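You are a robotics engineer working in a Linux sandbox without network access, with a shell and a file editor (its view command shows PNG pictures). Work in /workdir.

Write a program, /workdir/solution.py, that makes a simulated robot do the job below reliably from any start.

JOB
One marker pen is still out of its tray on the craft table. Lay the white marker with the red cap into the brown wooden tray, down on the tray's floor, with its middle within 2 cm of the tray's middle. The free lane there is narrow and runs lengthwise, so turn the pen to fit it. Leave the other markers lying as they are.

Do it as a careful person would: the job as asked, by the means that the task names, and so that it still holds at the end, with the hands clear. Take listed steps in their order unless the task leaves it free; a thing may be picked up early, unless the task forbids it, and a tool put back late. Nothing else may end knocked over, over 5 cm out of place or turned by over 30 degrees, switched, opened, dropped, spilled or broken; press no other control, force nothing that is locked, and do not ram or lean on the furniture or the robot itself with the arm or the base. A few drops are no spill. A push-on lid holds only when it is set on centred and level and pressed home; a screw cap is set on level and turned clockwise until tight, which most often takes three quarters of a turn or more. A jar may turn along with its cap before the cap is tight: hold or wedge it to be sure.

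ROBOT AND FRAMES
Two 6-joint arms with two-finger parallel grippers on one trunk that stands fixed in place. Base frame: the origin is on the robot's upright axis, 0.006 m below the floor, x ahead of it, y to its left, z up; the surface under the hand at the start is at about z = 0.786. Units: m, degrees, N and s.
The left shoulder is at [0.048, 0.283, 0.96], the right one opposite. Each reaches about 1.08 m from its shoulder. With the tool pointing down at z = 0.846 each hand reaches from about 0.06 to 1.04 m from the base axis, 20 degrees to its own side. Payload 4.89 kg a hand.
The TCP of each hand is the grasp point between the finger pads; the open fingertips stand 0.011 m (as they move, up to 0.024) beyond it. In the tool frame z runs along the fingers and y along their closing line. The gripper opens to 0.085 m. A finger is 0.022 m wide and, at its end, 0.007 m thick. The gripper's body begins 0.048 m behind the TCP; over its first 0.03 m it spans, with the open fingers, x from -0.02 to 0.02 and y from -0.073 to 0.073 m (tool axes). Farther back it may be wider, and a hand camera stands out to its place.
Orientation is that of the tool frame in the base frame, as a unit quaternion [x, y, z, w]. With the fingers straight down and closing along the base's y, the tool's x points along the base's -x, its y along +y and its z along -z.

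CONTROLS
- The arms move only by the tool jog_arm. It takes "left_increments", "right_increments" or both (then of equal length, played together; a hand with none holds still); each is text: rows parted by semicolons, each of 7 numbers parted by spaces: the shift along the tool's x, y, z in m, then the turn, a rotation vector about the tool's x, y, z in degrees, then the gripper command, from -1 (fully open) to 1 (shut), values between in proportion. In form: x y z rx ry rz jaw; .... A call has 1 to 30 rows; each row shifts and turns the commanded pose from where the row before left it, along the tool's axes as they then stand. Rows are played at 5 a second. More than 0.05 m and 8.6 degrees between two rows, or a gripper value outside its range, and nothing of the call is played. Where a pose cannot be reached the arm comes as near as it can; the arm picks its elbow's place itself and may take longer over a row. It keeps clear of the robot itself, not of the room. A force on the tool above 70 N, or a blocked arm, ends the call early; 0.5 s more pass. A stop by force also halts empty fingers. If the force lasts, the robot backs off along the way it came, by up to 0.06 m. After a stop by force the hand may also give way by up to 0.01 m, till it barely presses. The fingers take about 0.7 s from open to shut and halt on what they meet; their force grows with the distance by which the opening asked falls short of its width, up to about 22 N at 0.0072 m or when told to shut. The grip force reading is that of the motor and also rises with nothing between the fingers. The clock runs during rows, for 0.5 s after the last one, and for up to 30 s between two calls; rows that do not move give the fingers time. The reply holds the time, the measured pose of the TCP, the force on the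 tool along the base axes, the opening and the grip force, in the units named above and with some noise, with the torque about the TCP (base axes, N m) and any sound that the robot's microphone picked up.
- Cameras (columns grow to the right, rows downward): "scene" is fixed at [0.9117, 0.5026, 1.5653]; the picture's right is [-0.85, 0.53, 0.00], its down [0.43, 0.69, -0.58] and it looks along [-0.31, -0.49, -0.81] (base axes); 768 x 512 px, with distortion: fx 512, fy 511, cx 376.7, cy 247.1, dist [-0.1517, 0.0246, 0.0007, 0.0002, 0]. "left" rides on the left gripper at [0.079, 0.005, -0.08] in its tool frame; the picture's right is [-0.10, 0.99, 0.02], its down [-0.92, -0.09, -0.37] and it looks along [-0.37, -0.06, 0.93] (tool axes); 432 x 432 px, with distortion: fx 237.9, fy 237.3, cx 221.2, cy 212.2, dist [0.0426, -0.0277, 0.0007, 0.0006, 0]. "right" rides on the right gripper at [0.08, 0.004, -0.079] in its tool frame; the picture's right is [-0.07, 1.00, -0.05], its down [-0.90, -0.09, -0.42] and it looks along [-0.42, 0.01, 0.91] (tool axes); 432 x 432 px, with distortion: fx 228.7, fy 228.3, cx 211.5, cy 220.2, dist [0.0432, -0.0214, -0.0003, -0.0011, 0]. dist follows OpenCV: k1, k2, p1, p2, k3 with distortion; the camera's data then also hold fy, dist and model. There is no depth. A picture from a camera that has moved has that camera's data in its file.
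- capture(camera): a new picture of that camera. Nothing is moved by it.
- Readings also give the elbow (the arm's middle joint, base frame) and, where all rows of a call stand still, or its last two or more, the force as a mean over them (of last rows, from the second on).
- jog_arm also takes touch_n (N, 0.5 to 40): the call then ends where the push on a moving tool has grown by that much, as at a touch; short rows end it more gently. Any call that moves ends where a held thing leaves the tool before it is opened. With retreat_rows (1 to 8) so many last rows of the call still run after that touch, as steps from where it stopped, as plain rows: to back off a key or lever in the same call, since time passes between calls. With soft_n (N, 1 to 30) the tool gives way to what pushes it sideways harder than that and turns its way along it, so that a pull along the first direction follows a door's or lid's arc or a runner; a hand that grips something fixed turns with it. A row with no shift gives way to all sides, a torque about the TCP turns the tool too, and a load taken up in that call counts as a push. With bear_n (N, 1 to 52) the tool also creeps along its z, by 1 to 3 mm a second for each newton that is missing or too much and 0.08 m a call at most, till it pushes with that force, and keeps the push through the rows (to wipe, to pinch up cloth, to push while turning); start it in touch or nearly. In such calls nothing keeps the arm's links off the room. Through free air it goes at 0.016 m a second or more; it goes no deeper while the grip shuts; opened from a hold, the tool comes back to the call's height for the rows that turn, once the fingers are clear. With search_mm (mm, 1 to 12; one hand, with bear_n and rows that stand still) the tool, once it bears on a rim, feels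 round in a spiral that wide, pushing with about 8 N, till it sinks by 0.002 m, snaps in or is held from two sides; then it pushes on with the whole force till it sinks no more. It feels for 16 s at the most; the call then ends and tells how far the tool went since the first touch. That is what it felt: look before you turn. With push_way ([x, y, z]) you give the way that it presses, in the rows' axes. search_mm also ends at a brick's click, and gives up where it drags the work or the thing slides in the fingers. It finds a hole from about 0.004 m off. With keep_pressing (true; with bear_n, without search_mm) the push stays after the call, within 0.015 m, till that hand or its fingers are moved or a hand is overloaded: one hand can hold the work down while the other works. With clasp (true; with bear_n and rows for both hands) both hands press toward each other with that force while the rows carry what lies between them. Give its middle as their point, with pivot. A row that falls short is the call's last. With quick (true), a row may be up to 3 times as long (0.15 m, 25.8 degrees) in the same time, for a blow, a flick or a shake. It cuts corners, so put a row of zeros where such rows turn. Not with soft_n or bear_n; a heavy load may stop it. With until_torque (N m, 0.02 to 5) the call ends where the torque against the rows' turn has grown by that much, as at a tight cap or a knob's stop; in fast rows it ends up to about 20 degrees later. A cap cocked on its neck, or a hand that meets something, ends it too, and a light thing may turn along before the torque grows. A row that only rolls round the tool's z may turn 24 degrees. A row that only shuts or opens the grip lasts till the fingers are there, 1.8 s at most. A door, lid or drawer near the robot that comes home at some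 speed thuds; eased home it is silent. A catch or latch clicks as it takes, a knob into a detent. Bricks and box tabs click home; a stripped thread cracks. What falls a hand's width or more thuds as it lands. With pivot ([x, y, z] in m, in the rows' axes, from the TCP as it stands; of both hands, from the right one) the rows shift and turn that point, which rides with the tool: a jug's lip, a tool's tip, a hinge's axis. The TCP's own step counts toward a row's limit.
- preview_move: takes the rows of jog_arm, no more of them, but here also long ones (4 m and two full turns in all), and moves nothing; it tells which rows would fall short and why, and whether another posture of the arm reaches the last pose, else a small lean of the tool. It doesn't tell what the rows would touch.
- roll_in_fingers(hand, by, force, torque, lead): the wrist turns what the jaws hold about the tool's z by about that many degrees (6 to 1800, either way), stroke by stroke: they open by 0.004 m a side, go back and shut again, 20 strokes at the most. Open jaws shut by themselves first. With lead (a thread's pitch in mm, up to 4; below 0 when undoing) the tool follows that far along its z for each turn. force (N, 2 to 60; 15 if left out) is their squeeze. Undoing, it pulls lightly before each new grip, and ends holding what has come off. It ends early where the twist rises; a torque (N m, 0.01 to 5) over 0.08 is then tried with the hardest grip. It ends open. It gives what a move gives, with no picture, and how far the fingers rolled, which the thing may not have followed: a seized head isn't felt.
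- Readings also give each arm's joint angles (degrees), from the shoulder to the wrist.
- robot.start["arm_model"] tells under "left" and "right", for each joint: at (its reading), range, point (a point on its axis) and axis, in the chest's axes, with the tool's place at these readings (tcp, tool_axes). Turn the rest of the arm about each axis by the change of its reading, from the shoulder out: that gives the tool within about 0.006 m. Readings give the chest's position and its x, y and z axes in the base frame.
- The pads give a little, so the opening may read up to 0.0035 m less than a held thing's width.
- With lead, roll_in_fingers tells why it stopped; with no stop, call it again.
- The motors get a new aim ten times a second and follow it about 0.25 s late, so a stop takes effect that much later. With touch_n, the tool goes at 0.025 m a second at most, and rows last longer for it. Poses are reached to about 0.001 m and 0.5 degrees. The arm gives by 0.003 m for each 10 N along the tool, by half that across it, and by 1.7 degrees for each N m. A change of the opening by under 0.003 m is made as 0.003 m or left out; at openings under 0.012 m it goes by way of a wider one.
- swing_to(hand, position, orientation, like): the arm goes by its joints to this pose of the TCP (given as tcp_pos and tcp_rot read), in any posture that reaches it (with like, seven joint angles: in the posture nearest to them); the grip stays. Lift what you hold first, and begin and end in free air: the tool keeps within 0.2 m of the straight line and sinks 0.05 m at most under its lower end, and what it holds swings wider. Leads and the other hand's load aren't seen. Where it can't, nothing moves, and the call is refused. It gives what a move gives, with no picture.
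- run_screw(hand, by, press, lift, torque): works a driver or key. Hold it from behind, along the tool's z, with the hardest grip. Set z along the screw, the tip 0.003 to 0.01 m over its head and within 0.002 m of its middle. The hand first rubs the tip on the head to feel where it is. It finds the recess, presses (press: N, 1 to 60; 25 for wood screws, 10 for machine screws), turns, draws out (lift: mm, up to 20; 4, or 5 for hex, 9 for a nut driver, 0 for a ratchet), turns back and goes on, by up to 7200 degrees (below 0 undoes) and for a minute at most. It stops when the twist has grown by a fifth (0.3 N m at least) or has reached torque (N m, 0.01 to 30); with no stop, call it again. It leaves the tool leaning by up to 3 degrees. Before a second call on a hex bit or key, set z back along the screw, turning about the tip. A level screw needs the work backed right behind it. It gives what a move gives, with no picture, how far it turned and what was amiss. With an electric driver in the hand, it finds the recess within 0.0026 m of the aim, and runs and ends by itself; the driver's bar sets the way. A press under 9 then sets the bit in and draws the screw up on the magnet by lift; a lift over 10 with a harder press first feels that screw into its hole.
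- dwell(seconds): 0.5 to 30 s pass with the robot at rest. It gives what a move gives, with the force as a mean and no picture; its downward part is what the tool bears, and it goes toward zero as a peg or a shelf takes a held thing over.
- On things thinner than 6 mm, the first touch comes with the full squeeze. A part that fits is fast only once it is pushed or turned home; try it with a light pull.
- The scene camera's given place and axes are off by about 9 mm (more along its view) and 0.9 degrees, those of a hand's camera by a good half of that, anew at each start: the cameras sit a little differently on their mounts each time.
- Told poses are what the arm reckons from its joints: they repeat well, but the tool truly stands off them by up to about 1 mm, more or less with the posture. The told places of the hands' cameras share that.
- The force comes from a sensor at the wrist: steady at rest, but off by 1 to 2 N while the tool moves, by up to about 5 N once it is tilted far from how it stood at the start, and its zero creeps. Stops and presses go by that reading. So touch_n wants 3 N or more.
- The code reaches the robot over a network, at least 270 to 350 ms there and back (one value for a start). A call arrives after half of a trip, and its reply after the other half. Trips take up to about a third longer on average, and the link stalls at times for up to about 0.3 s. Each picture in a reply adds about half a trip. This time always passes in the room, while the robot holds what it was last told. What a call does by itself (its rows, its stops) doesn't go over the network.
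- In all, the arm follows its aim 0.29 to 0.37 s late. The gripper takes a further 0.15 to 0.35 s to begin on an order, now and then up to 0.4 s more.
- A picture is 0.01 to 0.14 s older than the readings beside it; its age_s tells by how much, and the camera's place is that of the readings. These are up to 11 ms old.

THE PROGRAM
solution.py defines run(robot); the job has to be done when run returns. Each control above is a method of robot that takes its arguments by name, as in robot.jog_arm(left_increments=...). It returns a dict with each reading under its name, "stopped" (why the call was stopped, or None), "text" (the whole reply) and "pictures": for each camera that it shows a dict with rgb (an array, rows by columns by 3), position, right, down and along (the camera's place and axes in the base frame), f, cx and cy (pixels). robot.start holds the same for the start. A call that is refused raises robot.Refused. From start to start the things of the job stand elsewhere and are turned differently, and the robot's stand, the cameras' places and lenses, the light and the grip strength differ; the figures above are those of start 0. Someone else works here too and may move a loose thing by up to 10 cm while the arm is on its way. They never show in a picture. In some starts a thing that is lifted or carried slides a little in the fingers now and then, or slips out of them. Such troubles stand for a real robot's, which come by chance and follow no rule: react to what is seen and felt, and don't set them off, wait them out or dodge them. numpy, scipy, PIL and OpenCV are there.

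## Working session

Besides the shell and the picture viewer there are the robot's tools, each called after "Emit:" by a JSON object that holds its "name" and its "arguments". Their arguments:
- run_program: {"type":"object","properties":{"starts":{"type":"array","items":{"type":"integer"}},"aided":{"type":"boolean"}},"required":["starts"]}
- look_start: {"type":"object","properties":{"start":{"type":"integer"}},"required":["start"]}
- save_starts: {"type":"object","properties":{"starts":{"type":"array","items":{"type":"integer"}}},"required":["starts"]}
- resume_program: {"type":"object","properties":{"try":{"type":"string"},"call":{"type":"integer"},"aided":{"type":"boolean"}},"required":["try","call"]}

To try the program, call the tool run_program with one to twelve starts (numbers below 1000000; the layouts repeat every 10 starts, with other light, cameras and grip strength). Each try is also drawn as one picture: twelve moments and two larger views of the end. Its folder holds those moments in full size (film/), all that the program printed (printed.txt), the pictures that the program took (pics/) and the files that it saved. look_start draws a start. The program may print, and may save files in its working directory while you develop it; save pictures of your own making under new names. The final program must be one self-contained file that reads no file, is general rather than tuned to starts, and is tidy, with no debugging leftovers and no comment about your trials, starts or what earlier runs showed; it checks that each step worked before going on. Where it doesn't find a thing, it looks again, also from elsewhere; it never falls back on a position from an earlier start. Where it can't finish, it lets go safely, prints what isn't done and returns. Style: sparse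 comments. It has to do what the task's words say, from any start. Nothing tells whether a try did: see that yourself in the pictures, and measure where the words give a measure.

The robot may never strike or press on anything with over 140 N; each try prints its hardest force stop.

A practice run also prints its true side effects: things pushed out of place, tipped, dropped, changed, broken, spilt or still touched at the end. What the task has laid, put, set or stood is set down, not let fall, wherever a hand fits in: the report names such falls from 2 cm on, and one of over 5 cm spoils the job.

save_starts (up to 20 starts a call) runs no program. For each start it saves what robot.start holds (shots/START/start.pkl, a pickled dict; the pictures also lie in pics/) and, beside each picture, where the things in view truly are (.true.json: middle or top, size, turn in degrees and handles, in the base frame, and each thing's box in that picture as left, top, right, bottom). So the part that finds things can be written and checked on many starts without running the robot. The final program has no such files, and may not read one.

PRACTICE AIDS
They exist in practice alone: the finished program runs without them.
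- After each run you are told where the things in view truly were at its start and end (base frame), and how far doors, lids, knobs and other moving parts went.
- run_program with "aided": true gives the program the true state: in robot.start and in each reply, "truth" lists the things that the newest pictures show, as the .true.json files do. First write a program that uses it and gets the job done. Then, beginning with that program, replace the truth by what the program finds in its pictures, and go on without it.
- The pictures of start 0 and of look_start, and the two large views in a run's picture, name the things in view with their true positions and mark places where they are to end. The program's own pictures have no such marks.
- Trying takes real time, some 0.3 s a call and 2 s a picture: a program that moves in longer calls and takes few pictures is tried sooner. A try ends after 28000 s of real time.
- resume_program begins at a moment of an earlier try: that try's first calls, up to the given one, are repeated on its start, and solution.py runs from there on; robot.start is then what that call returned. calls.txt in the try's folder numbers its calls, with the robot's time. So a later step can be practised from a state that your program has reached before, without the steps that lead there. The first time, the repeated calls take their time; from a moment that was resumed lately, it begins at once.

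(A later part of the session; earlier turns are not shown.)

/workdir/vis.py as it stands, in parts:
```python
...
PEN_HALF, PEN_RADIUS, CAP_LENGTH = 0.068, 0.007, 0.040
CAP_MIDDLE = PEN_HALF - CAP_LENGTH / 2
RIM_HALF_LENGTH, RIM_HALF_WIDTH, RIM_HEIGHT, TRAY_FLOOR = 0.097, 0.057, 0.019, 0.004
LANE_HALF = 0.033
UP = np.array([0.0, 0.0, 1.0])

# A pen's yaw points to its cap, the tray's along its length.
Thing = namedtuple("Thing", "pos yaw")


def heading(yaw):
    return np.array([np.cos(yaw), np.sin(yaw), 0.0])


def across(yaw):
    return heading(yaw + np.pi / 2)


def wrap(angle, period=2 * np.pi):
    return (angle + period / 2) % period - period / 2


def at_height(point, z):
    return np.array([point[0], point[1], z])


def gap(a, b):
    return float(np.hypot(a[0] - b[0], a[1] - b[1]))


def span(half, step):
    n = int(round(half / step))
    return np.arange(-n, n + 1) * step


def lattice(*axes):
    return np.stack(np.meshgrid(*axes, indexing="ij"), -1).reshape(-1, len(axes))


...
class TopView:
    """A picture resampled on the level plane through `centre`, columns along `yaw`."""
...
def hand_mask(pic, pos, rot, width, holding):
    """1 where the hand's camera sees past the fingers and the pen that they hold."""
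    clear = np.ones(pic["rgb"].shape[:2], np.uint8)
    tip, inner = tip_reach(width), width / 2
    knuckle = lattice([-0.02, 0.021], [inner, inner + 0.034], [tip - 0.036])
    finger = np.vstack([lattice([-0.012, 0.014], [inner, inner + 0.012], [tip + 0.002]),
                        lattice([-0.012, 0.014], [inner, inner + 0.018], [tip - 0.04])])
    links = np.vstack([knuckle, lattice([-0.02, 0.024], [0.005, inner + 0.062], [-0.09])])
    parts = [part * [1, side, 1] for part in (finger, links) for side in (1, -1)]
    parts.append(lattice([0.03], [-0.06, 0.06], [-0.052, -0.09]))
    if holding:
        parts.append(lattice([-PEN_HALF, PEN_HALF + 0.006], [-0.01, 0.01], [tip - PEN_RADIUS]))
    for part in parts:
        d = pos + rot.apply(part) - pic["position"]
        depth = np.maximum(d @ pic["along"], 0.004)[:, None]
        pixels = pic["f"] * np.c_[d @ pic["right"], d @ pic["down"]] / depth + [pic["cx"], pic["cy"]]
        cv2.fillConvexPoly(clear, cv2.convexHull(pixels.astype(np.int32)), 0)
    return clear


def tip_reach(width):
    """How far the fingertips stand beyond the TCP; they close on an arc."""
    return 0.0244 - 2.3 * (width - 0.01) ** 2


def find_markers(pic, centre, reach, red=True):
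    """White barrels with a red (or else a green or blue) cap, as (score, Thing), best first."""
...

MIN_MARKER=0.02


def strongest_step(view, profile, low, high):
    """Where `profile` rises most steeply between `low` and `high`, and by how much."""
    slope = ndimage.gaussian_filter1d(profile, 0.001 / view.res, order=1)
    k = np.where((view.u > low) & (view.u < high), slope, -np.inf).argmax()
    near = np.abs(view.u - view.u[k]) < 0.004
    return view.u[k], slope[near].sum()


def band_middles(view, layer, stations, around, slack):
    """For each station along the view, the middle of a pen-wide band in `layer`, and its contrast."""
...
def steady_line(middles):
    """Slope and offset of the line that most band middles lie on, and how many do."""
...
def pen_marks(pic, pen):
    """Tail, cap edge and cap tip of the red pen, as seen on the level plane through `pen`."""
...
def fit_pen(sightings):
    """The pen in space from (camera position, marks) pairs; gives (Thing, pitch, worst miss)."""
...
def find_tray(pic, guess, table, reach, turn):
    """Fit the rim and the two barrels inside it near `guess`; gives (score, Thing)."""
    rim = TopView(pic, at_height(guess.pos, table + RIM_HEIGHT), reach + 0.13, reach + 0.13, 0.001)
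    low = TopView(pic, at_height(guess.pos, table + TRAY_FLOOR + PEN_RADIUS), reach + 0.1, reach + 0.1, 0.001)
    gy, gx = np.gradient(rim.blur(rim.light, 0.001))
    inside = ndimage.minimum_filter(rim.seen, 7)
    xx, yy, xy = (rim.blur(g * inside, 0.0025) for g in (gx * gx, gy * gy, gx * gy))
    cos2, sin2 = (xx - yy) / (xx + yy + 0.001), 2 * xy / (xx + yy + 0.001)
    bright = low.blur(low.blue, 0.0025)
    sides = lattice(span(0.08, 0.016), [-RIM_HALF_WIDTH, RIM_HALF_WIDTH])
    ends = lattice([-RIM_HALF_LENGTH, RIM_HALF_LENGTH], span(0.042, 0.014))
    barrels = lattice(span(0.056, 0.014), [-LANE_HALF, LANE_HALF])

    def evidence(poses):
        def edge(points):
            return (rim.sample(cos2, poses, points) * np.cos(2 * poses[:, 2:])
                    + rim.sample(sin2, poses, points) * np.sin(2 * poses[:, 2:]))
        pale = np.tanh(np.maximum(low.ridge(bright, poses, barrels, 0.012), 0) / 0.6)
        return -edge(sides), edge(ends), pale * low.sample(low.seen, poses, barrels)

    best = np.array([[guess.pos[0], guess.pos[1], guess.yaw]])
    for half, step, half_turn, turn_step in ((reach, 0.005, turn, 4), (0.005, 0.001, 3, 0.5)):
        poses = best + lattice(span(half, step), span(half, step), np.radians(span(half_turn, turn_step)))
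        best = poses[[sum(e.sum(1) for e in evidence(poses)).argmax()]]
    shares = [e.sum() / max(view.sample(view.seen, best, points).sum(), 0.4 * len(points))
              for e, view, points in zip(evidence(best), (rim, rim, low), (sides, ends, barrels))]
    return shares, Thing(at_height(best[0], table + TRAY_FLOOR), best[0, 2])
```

View /workdir/view/a.png

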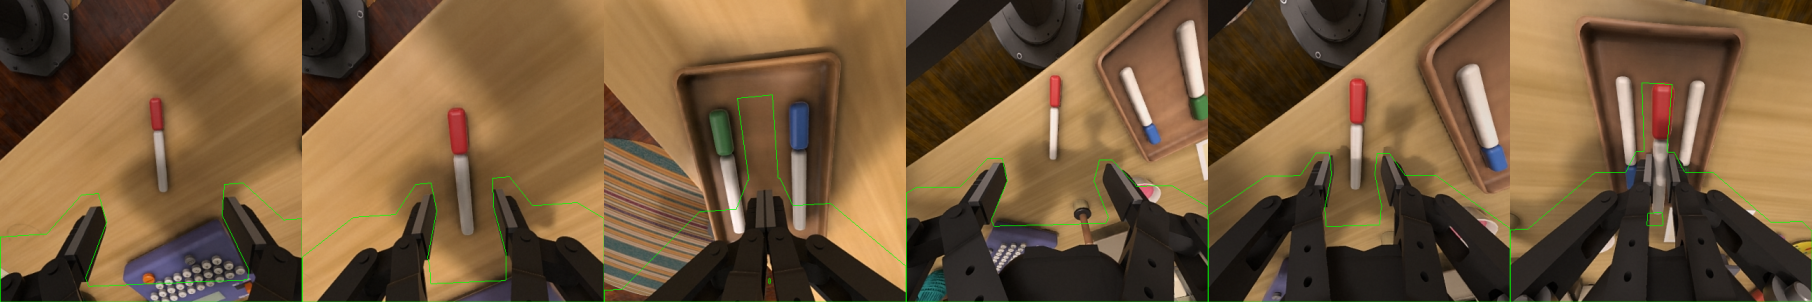

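```bash
cd /workdir; python - <<'E'
s=open('vis.py').read()
s=s.replace("\nMIN_MARKER=0.02\n","")
s=s.replace("LANE_HALF = 0.033\n","""LANE_HALF = 0.033
TABLE_ABOUT = 0.786
MIN_MARKER, MIN_TRAY = 0.2, 0.35
OPEN, GRASP_OPEN, NARROW_OPEN, RELEASE_OPEN = 0.085, 0.046, 0.026, 0.022
# TCP heights over the table.
PARK_HEIGHT, TRAVEL_HEIGHT, LOOK_HEIGHT, CARRY_HEIGHT = 0.30, 0.17, 0.125, 0.062
SIDE = {"left": 1, "right": -1}
""")
s=s.replace("""    knuckle = lattice([-0.02, 0.021], [inner, inner + 0.034], [tip - 0.036])""","""    knuckle = lattice([-0.02, 0.019], [inner, inner + 0.028], [tip - 0.039])""")
s=s.replace("[0.005, inner + 0.062]","[0.005, inner + 0.05]").replace("[inner, inner + 0.018]","[inner, inner + 0.014]")
s=s.replace("return shares, Thing","return float(min(shares)), Thing")
open('vis.py','w').write(s)
E
cat > ctl.py <<'E'


def search_tray(pic, centre, reach, table):
    """The tray anywhere within `reach` of `centre`, found by way of the markers in it."""
    markers = find_markers(pic, at_height(centre, table + TRAY_FLOOR + PEN_RADIUS), reach, red=False)
    fits = [find_tray(pic, marker, table, 0.045, 8) for _, marker in markers[:4]]
    score, tray = max(fits, key=lambda f: f[0], default=(0, None))
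    return tray if score > MIN_TRAY else None


def free_lane(pic, tray):
    """The line midway between the two markers in the tray, at the tray's middle."""
    view = TopView(pic, tray.pos + PEN_RADIUS * UP, 0.08, 0.06, 0.0005, tray.yaw)
    lines = []
    for v in (-LANE_HALF, LANE_HALF):
        seen = view.seen[np.abs(view.v - v) < 0.01].min(0)
        stations = [u for u in span(0.06, 0.006) if np.interp(u, view.u, seen) > 0.9]
        lines.append(steady_line(band_middles(view, -view.red, stations, v, 0.013)))
    if min(count for _, _, count in lines) < 5:
        return tray
    slope, offset, _ = np.mean(lines, axis=0)
    return Thing(tray.pos + offset * across(tray.yaw), tray.yaw + np.clip(slope, -0.06, 0.06))


def held_cap(pic, pen):
    """Middle of the gripped pen as its cap shows it, and the cap's length; None if it is not there."""
    view = TopView(pic, pen.pos, 0.12, 0.03, 0.0005, pen.yaw)
    _, v, contrast = np.median(band_middles(view, view.red, CAP_MIDDLE + span(0.008, 0.004), 0, 0.016), axis=0)
    red = view.red[np.abs(view.v - v) < 0.003].mean(0)
    inside = np.where(np.abs(view.u - CAP_MIDDLE) < 0.03, ndimage.uniform_filter1d(red, 70), -1)
    middle = view.u[inside.argmax()]
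    edge, edge_step = strongest_step(view, red, middle - 0.03, middle)
    tip, tip_step = strongest_step(view, -red, middle, middle + 0.03)
    if min(edge_step, tip_step, contrast) < 0.12:
        return None
    return pen.pos + (edge - PEN_HALF + CAP_LENGTH) * heading(pen.yaw) + v * across(pen.yaw), tip - edge


# ---------------------------------------------------------------- moving

class Setback(Exception):
    """A step did not work; the job is taken up again from a fresh look."""


def pointing_down(yaw):
    return Rotation.from_matrix(np.column_stack([heading(yaw), -across(yaw), -UP]))


class Arm:
    """One arm with its tool pointing down; `yaw` is that of the tool's x, the camera's side."""

    def __init__(self, robot, name):
        self.robot, self.name, self.side = robot, name, SIDE[name]
        self.state = dict(robot.start)
        self.base = np.add(robot.start["chest position"], robot.start["arm_model"][name]["point"][0])
        self.opening = OPEN
        self.camera_shift = np.zeros(3)
        self.calibrated = False

    @property
    def pos(self):
        return np.array(self.state[self.name + "_tcp_pos"])

    @property
    def rot(self):
        return Rotation.from_quat(self.state[self.name + "_tcp_rot"])

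    @property
    def yaw(self):
        x = self.rot.apply([1, 0, 0])
        return np.arctan2(x[1], x[0])

    @property
    def width(self):
        return self.state[self.name + "_width"]

    @property
    def holding(self):
        return self.opening == 0 and 0.008 < self.width < 0.018

    def reach(self, z):
        """How far from the arm's base axis the TCP gets at this height."""
        stretch = np.sqrt(0.812 ** 2 - (z + 0.242 - self.base[2]) ** 2)
        return np.hypot(stretch + 0.1, 0.133)

    def slack(self, point, z):
        return self.reach(z) - gap(point, self.base)

    def within_reach(self, point):
        out = at_height(point - self.base, 0)
        far = np.linalg.norm(out)
        return point + out * (np.clip(far, 0.27, self.reach(point[2]) - 0.01) / far - 1)

    def easy_yaw(self, point):
        """The yaw at which the wrist's last joint stands in the middle of its range."""
        d = point - self.base
        return np.pi + np.arctan2(d[1], d[0]) + self.side * np.arcsin(min(1, 0.133 / gap(point, self.base)))

    def twist(self, point, yaw):
        return wrap(yaw - self.easy_yaw(point))

    def turn_to(self, point, yaw):
        """The turn to this pose that stays within the wrist's range."""
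        return (self.easy_yaw(point) + self.twist(point, yaw)
                - self.easy_yaw(self.pos) - self.twist(self.pos, self.yaw))

    def play(self, rows, **options):
        jaw = 1 - 2 * self.opening / OPEN
        text = ";".join(" ".join(f"{value:.5f}" for value in (*row, jaw)) for row in rows)
        self.state.update(self.robot.jog_arm(**{self.name + "_increments": text}, **options))
        return self.state["stopped"]

    def glide(self, point, yaw=None, step=0.04, **options):
        """Go straight, easing in and out; gives the reason if the move was stopped."""
        turn = 0.0 if yaw is None else self.turn_to(point, yaw)
        shift, first_yaw, rot = point - self.pos, self.yaw, self.rot
        count = int(np.ceil(max(np.linalg.norm(shift) / step, abs(turn) / np.radians(7), 1)))
        paces = np.r_[0.4, np.ones(count - 1), 0.6]
        paces /= paces.sum()
        rows = []
        for pace, done in zip(paces, np.cumsum(paces)):
            next_rot = pointing_down(first_yaw + done * turn)
            rows.append([*rot.inv().apply(pace * shift), *(rot.inv() * next_rot).as_rotvec(degrees=True)])
            rot = next_rot
        for k in range(0, len(rows), 30):
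            stopped = self.play(rows[k:k + 30], **options)
            if stopped:
                return stopped
        return None

    def move(self, point, yaw=None, step=0.04):
        was_holding = self.holding
        stopped = self.glide(point, yaw, step)
        if was_holding and not self.holding:
            raise Setback("the marker slipped out of the fingers")
        if stopped or np.linalg.norm(point - self.pos) > 0.008:
            raise Setback(f"the {self.name} hand did not get to its place ({stopped})")

    def rise(self, z):
        """Straight up, and only then inward if the arm is too short for that height."""
        if self.pos[2] < z - 0.01:
            top = self.within_reach(at_height(self.pos, z))
            if gap(top, self.pos) > 0.002 and z - self.pos[2] > 0.04:
                self.glide(self.pos + 0.035 * UP, step=0.015)
            self.move(top, step=0.025)

    def feel_down(self, point, yaw):
        """Sink slowly toward `point`; tells whether something was touched."""
        return self.glide(point, yaw, 0.002, touch_n=3.5) is not None

    def grip(self, opening):
        self.opening = opening
        self.play([np.zeros(6)])

    def look(self):
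        pic = dict(self.robot.capture(camera=self.name)["pictures"][self.name])
        pic["position"] = pic["position"] + self.rot.apply(self.camera_shift)
        pic["clear"] = hand_mask(pic, self.pos, self.rot, self.width, self.holding)
        return pic


# ---------------------------------------------------------------- the job

class Job:
    def __init__(self, robot):
        self.robot = robot
        self.arms = [Arm(robot, name) for name in SIDE]
        self.arm = None
        self.table, self.table_felt = TABLE_ABOUT, False
        self.pen = self.tray = None
        self.decoys = []
        self.cap_side = 0.0
        self.held_at = np.zeros(3)

    def note(self, pic, centre=(0.65, 0.0), reach=0.9):
        """Take from a picture the rough place of whatever is still missing."""
        if self.pen is None:
            found = find_markers(pic, at_height(centre, self.table + PEN_RADIUS), reach)
            self.pen = next((pen for score, pen in found if score > 0.27 and self.worth_a_look(pen)), None)
        if self.tray is None:
            self.tray = search_tray(pic, centre, reach, self.table)
        return self.pen is not None and self.tray is not None

    def worth_a_look(self, pen):
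        return (pen.pos[0] > 0.2 and any(arm.slack(pen.pos, self.table) > -0.12 for arm in self.arms)
                and sum(gap(pen.pos, decoy) < 0.03 for decoy in self.decoys) < 2)

    def scene(self):
        return self.robot.capture(camera="scene")["pictures"]["scene"]

    def search(self):
        if (self.pen is not None and self.tray is not None) or self.note(self.scene()):
            return
        for arm in self.arms:
            self.park(arm)
            if self.note(self.scene()):
                return
        for arm in reversed(self.arms):
            for x, y in ((0.42, 0.3), (0.42, 0.0), (0.66, 0.0), (0.66, 0.3), (0.6, 0.6)):
                arm.move(np.array([x, arm.side * y, self.table + PARK_HEIGHT - 0.03]), np.pi)
                if self.note(arm.look(), arm.pos, 0.4) or self.note(self.scene()):
                    return
            self.park(arm)
        raise Setback(f"the {'marker' if self.pen is None else 'tray'} is nowhere to be seen")

    def park(self, arm):
        place = np.array([0.36, arm.side * 0.58, self.table + PARK_HEIGHT])
        if np.linalg.norm(place - arm.pos) > 0.02:
            arm.rise(self.table + PARK_HEIGHT - 0.05)
            arm.opening = OPEN
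            arm.move(place, np.pi, 0.048)

    def choose_arm(self):
        z = self.table + CARRY_HEIGHT
        slack = {arm: min(arm.slack(self.pen.pos, z), arm.slack(self.tray.pos, z)) for arm in self.arms}
        if self.arm is None or slack[self.arm] < 0:
            self.arm = max(slack, key=slack.get)
        for arm in self.arms:
            if arm is not self.arm:
                self.park(arm)

    def grasp_yaw(self, pen):
        """The cap goes to the camera's side wherever the wrist allows."""
        return pen.yaw + np.pi * (abs(self.arm.twist(pen.pos, pen.yaw)) > np.radians(150))

    def sight_pen(self, reach):
        """Look for the pen about its last place; gives (camera position, marks) and the picture."""
        pic = self.arm.look()
        for _, pen in find_markers(pic, self.pen.pos, reach)[:3]:
            marks = pen_marks(pic, pen)
            if marks is not None:
                self.pen = Thing((marks[0] + marks[2]) / 2, pen.yaw)
                return (pic["position"], marks), pic
        return None, pic

    def measure_pen(self):
        """Fix the pen in space from two sides, ending right over it; gives its pitch and the last picture."""
        arm = self.arm
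        arm.rise(self.table + LOOK_HEIGHT)
        arm.opening = OPEN
        for offset, height in ((0.05, TRAVEL_HEIGHT), (-0.06, TRAVEL_HEIGHT + 0.05), (0.06, TRAVEL_HEIGHT)):
            aside = at_height(self.pen.pos + offset * across(self.pen.yaw), self.table + height)
            arm.move(arm.within_reach(aside), self.grasp_yaw(self.pen))
            first, _ = self.sight_pen(0.2)
            if first is None:
                continue
            arm.move(arm.within_reach(at_height(self.pen.pos, self.table + LOOK_HEIGHT)), self.grasp_yaw(self.pen))
            second, pic = self.sight_pen(0.15)
            if second is None:
                continue
            pen, pitch, miss = fit_pen([first, second])
            LOG("measure", pen, pitch, miss)
            if miss < 0.004 and -0.03 < pen.pos[2] - self.table < 0.06:
                self.pen = pen
                return pitch, pic
        self.decoys.append(self.pen.pos)
        self.pen = None
        raise Setback("the marker is not where it was last seen")

    def pick(self):
        arm = self.arm
        near_tray = self.table_felt and gap(self.pen.pos, self.tray.pos) < 0.14
        arm.opening = NARROW_OPEN if near_tray and arm.calibrated else GRASP_OPEN
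        pen, yaw = self.pen, self.grasp_yaw(self.pen)
        arm.move(pen.pos + 0.047 * UP, yaw, 0.025)
        self.check_still(pen)
        depth = tip_reach(arm.opening) - PEN_RADIUS - (0.003 if arm.calibrated else 0.018)
        touched = arm.feel_down(pen.pos + depth * UP, yaw)
        ground = arm.pos[2] - tip_reach(arm.opening)
        if touched:
            arm.move(at_height(arm.pos, ground + tip_reach(2 * PEN_RADIUS) + 0.0012))
        seen = self.check_still(pen)
        LOG("touch", touched, ground, seen)
        error = ground + PEN_RADIUS - seen.pos[2]
        if not arm.calibrated:
            if not touched or abs(error) > 0.015:
                raise Setback("the fingers did not meet the table beside the marker")
            if not self.table_felt:
                self.table, self.table_felt = ground, True
            arm.camera_shift[2] -= error
        arm.grip(0)
        if not arm.holding:
            raise Setback("the fingers did not close on the marker")
        self.cap_side = wrap(pen.yaw - yaw)
        self.held_at = np.array([(seen.pos - arm.pos) @ heading(yaw), 0, arm.pos[2] - ground - PEN_RADIUS])
        self.check_hold(arm.look())

    def check_still(self, pen):
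        sighting, _ = self.sight_pen(0.12)
        if sighting is not None:
            seen = fit_pen([sighting])[0]
            if abs((seen.pos - pen.pos) @ across(pen.yaw)) < 0.005 and gap(seen.pos, pen.pos) < 0.015 \
                    and abs(wrap(seen.yaw - pen.yaw)) < 0.12:
                return seen
        raise Setback("the marker is not where it was measured")

    def check_hold(self, pic):
        """See how the pen sits in the fingers; as it lies midway between them, this also trues the camera."""
        arm = self.arm
        cap = held_cap(pic, Thing(arm.pos + arm.rot.apply(self.held_at), arm.yaw + self.cap_side))
        if cap is None:
            raise Setback("the marker is not seen in the fingers")
        x, y, _ = arm.rot.inv().apply(cap[0] - arm.pos)
        LOG("hold", x, y, cap[1])
        self.held_at[0] = x
        if not arm.calibrated:
            arm.camera_shift[1] -= y
            arm.calibrated = True

    def lane_yaw(self, tray):
        arm = self.arm
        ways = [yaw for yaw in (tray.yaw, tray.yaw + np.pi) if abs(arm.twist(tray.pos, yaw)) < np.radians(155)]
        return min(ways, key=lambda yaw: abs(arm.turn_to(tray.pos, yaw)))

    def hold_over(self, place, height, step):
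        yaw = self.lane_yaw(place)
        point = at_height(place.pos - self.held_at[0] * heading(yaw), self.table + height)
        self.arm.move(self.arm.within_reach(point), yaw, step)

    def sight_tray(self, pic, reach):
        score, tray = find_tray(pic, self.tray, self.table, reach, 300 * reach)
        LOG("tray", score, tray)
        if score > MIN_TRAY:
            self.tray = tray
        return score > MIN_TRAY

    def place(self):
        arm = self.arm
        arm.move(at_height(arm.pos, self.table + CARRY_HEIGHT), step=0.012)
        self.check_hold(arm.look())
        self.hold_over(self.tray, CARRY_HEIGHT, 0.03)
        pic = arm.look()
        self.check_hold(pic)
        if not self.sight_tray(pic, 0.12):
            raise Setback("the tray is not seen under the hand")
        self.hold_over(free_lane(pic, self.tray), CARRY_HEIGHT - 0.01, 0.015)
        pic = arm.look()
        self.check_hold(pic)
        if not self.sight_tray(pic, 0.03):
            raise Setback("the tray is not seen under the hand")
        lane = free_lane(pic, self.tray)
        LOG("lane", lane)
        yaw = self.lane_yaw(lane)
        rest = lane.pos - self.held_at[0] * heading(yaw) + (PEN_RADIUS + self.held_at[2]) * UP
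        touched = arm.feel_down(rest - 0.005 * UP, yaw)
        LOG("down", touched, arm.pos - rest)
        self.let_go()

    def let_go(self):
        arm = self.arm
        arm.glide(arm.pos + 0.0008 * UP)
        arm.grip(RELEASE_OPEN)
        arm.glide(arm.pos + 0.035 * UP, step=0.01)

    def work(self):
        self.search()
        self.choose_arm()
        pitch, pic = self.measure_pen()
        if gap(self.pen.pos, self.tray.pos) < 0.1 and self.sight_tray(pic, 0.05):
            LOG("verify", self.pen.pos - self.tray.pos, pitch)
            if gap(self.pen.pos, self.tray.pos) < 0.014 and self.pen.pos[2] - self.tray.pos[2] < 0.013:
                return True
        self.pick()
        try:
            self.place()
        finally:
            self.pen = Thing(at_height(self.arm.pos, self.table + 0.011), self.arm.yaw + self.cap_side)
        return False


def run(robot):
    job = Job(robot)
    job.note(robot.start["pictures"]["scene"])
    for _ in range(8):
        try:
            if job.work():
                print("The red marker lies in the tray.")
                return
        except Setback as setback:
            print(f"Trying again: {setback}.")
            LOG("SETBACK", setback)
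            if job.arm.holding:
                return
E
cat > devtail.py <<'E'


import pickle as _pk
_LOG = []
_run = run
np.set_printoptions(precision=4, suppress=True, legacy="1.25")
def LOG(*a):
    _LOG.append(("log", " ".join(f"{x:.4f}" if isinstance(x, float) else f"{x.pos} {np.degrees(x.yaw):.1f}" if isinstance(x, Thing) else str(x) for x in a), None))
class _Proxy:
    def __init__(s, r): s._r = r; s.start = r.start; s.Refused = r.Refused; _LOG.append(("start", {}, dict(r.start)))
    def __getattr__(s, n):
        def f(**k):
            out = getattr(s._r, n)(**k); _LOG.append((n, k, out)); return out
        return f
def run(robot):
    try: _run(_Proxy(robot))
    finally: _pk.dump(_LOG, open("log.pkl", "wb"))
E
cat > show.py <<'E'
import pickle,sys,numpy as np,glob
def short(T):
    p=[t for t in T if t['name']=='marker pen'];tr=[t for t in T if t['name']=='game piece tray inside']
    return ' '.join(f"pen {t['centre']} y{t['yaw']:.0f} t{t['tilt']}" for t in p[:1])+' '.join(f" tray {t['top']} {t['yaw']:.0f}" for t in tr)
if __name__=='__main__':
  mode=sys.argv[1]
  for d in sys.argv[2:]:
    print('==',d);last=None;t=0
    for i,(n,k,o) in enumerate(pickle.load(open(d+'/log.pkl','rb'))):
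        if n=='log':
            if 'l' in mode or k.startswith('SETB'): print('    ',k)
        elif n=='jog_arm':
            h=list(k)[0].split('_')[0];t=o['t']
            if 'j' in mode: print(i,t,h[0],o[h+'_tcp_pos'],'w',o[h+'_width'],'Fz',o[h+'_wrist_force'][2],(o['stopped'] or '')[11:60],[x for x in o['text'].split('\n') if 'sound' in x or 'heard' in x] or '')
        elif o.get('truth') and 't' in mode:
            s=short(o['truth'])
            if s!=last: print('  ',i,t,s)
            last=s
E
cat vis.py ctl.py devtail.py > solution.py; python -c "import solution"
```

```text
(no output)
```

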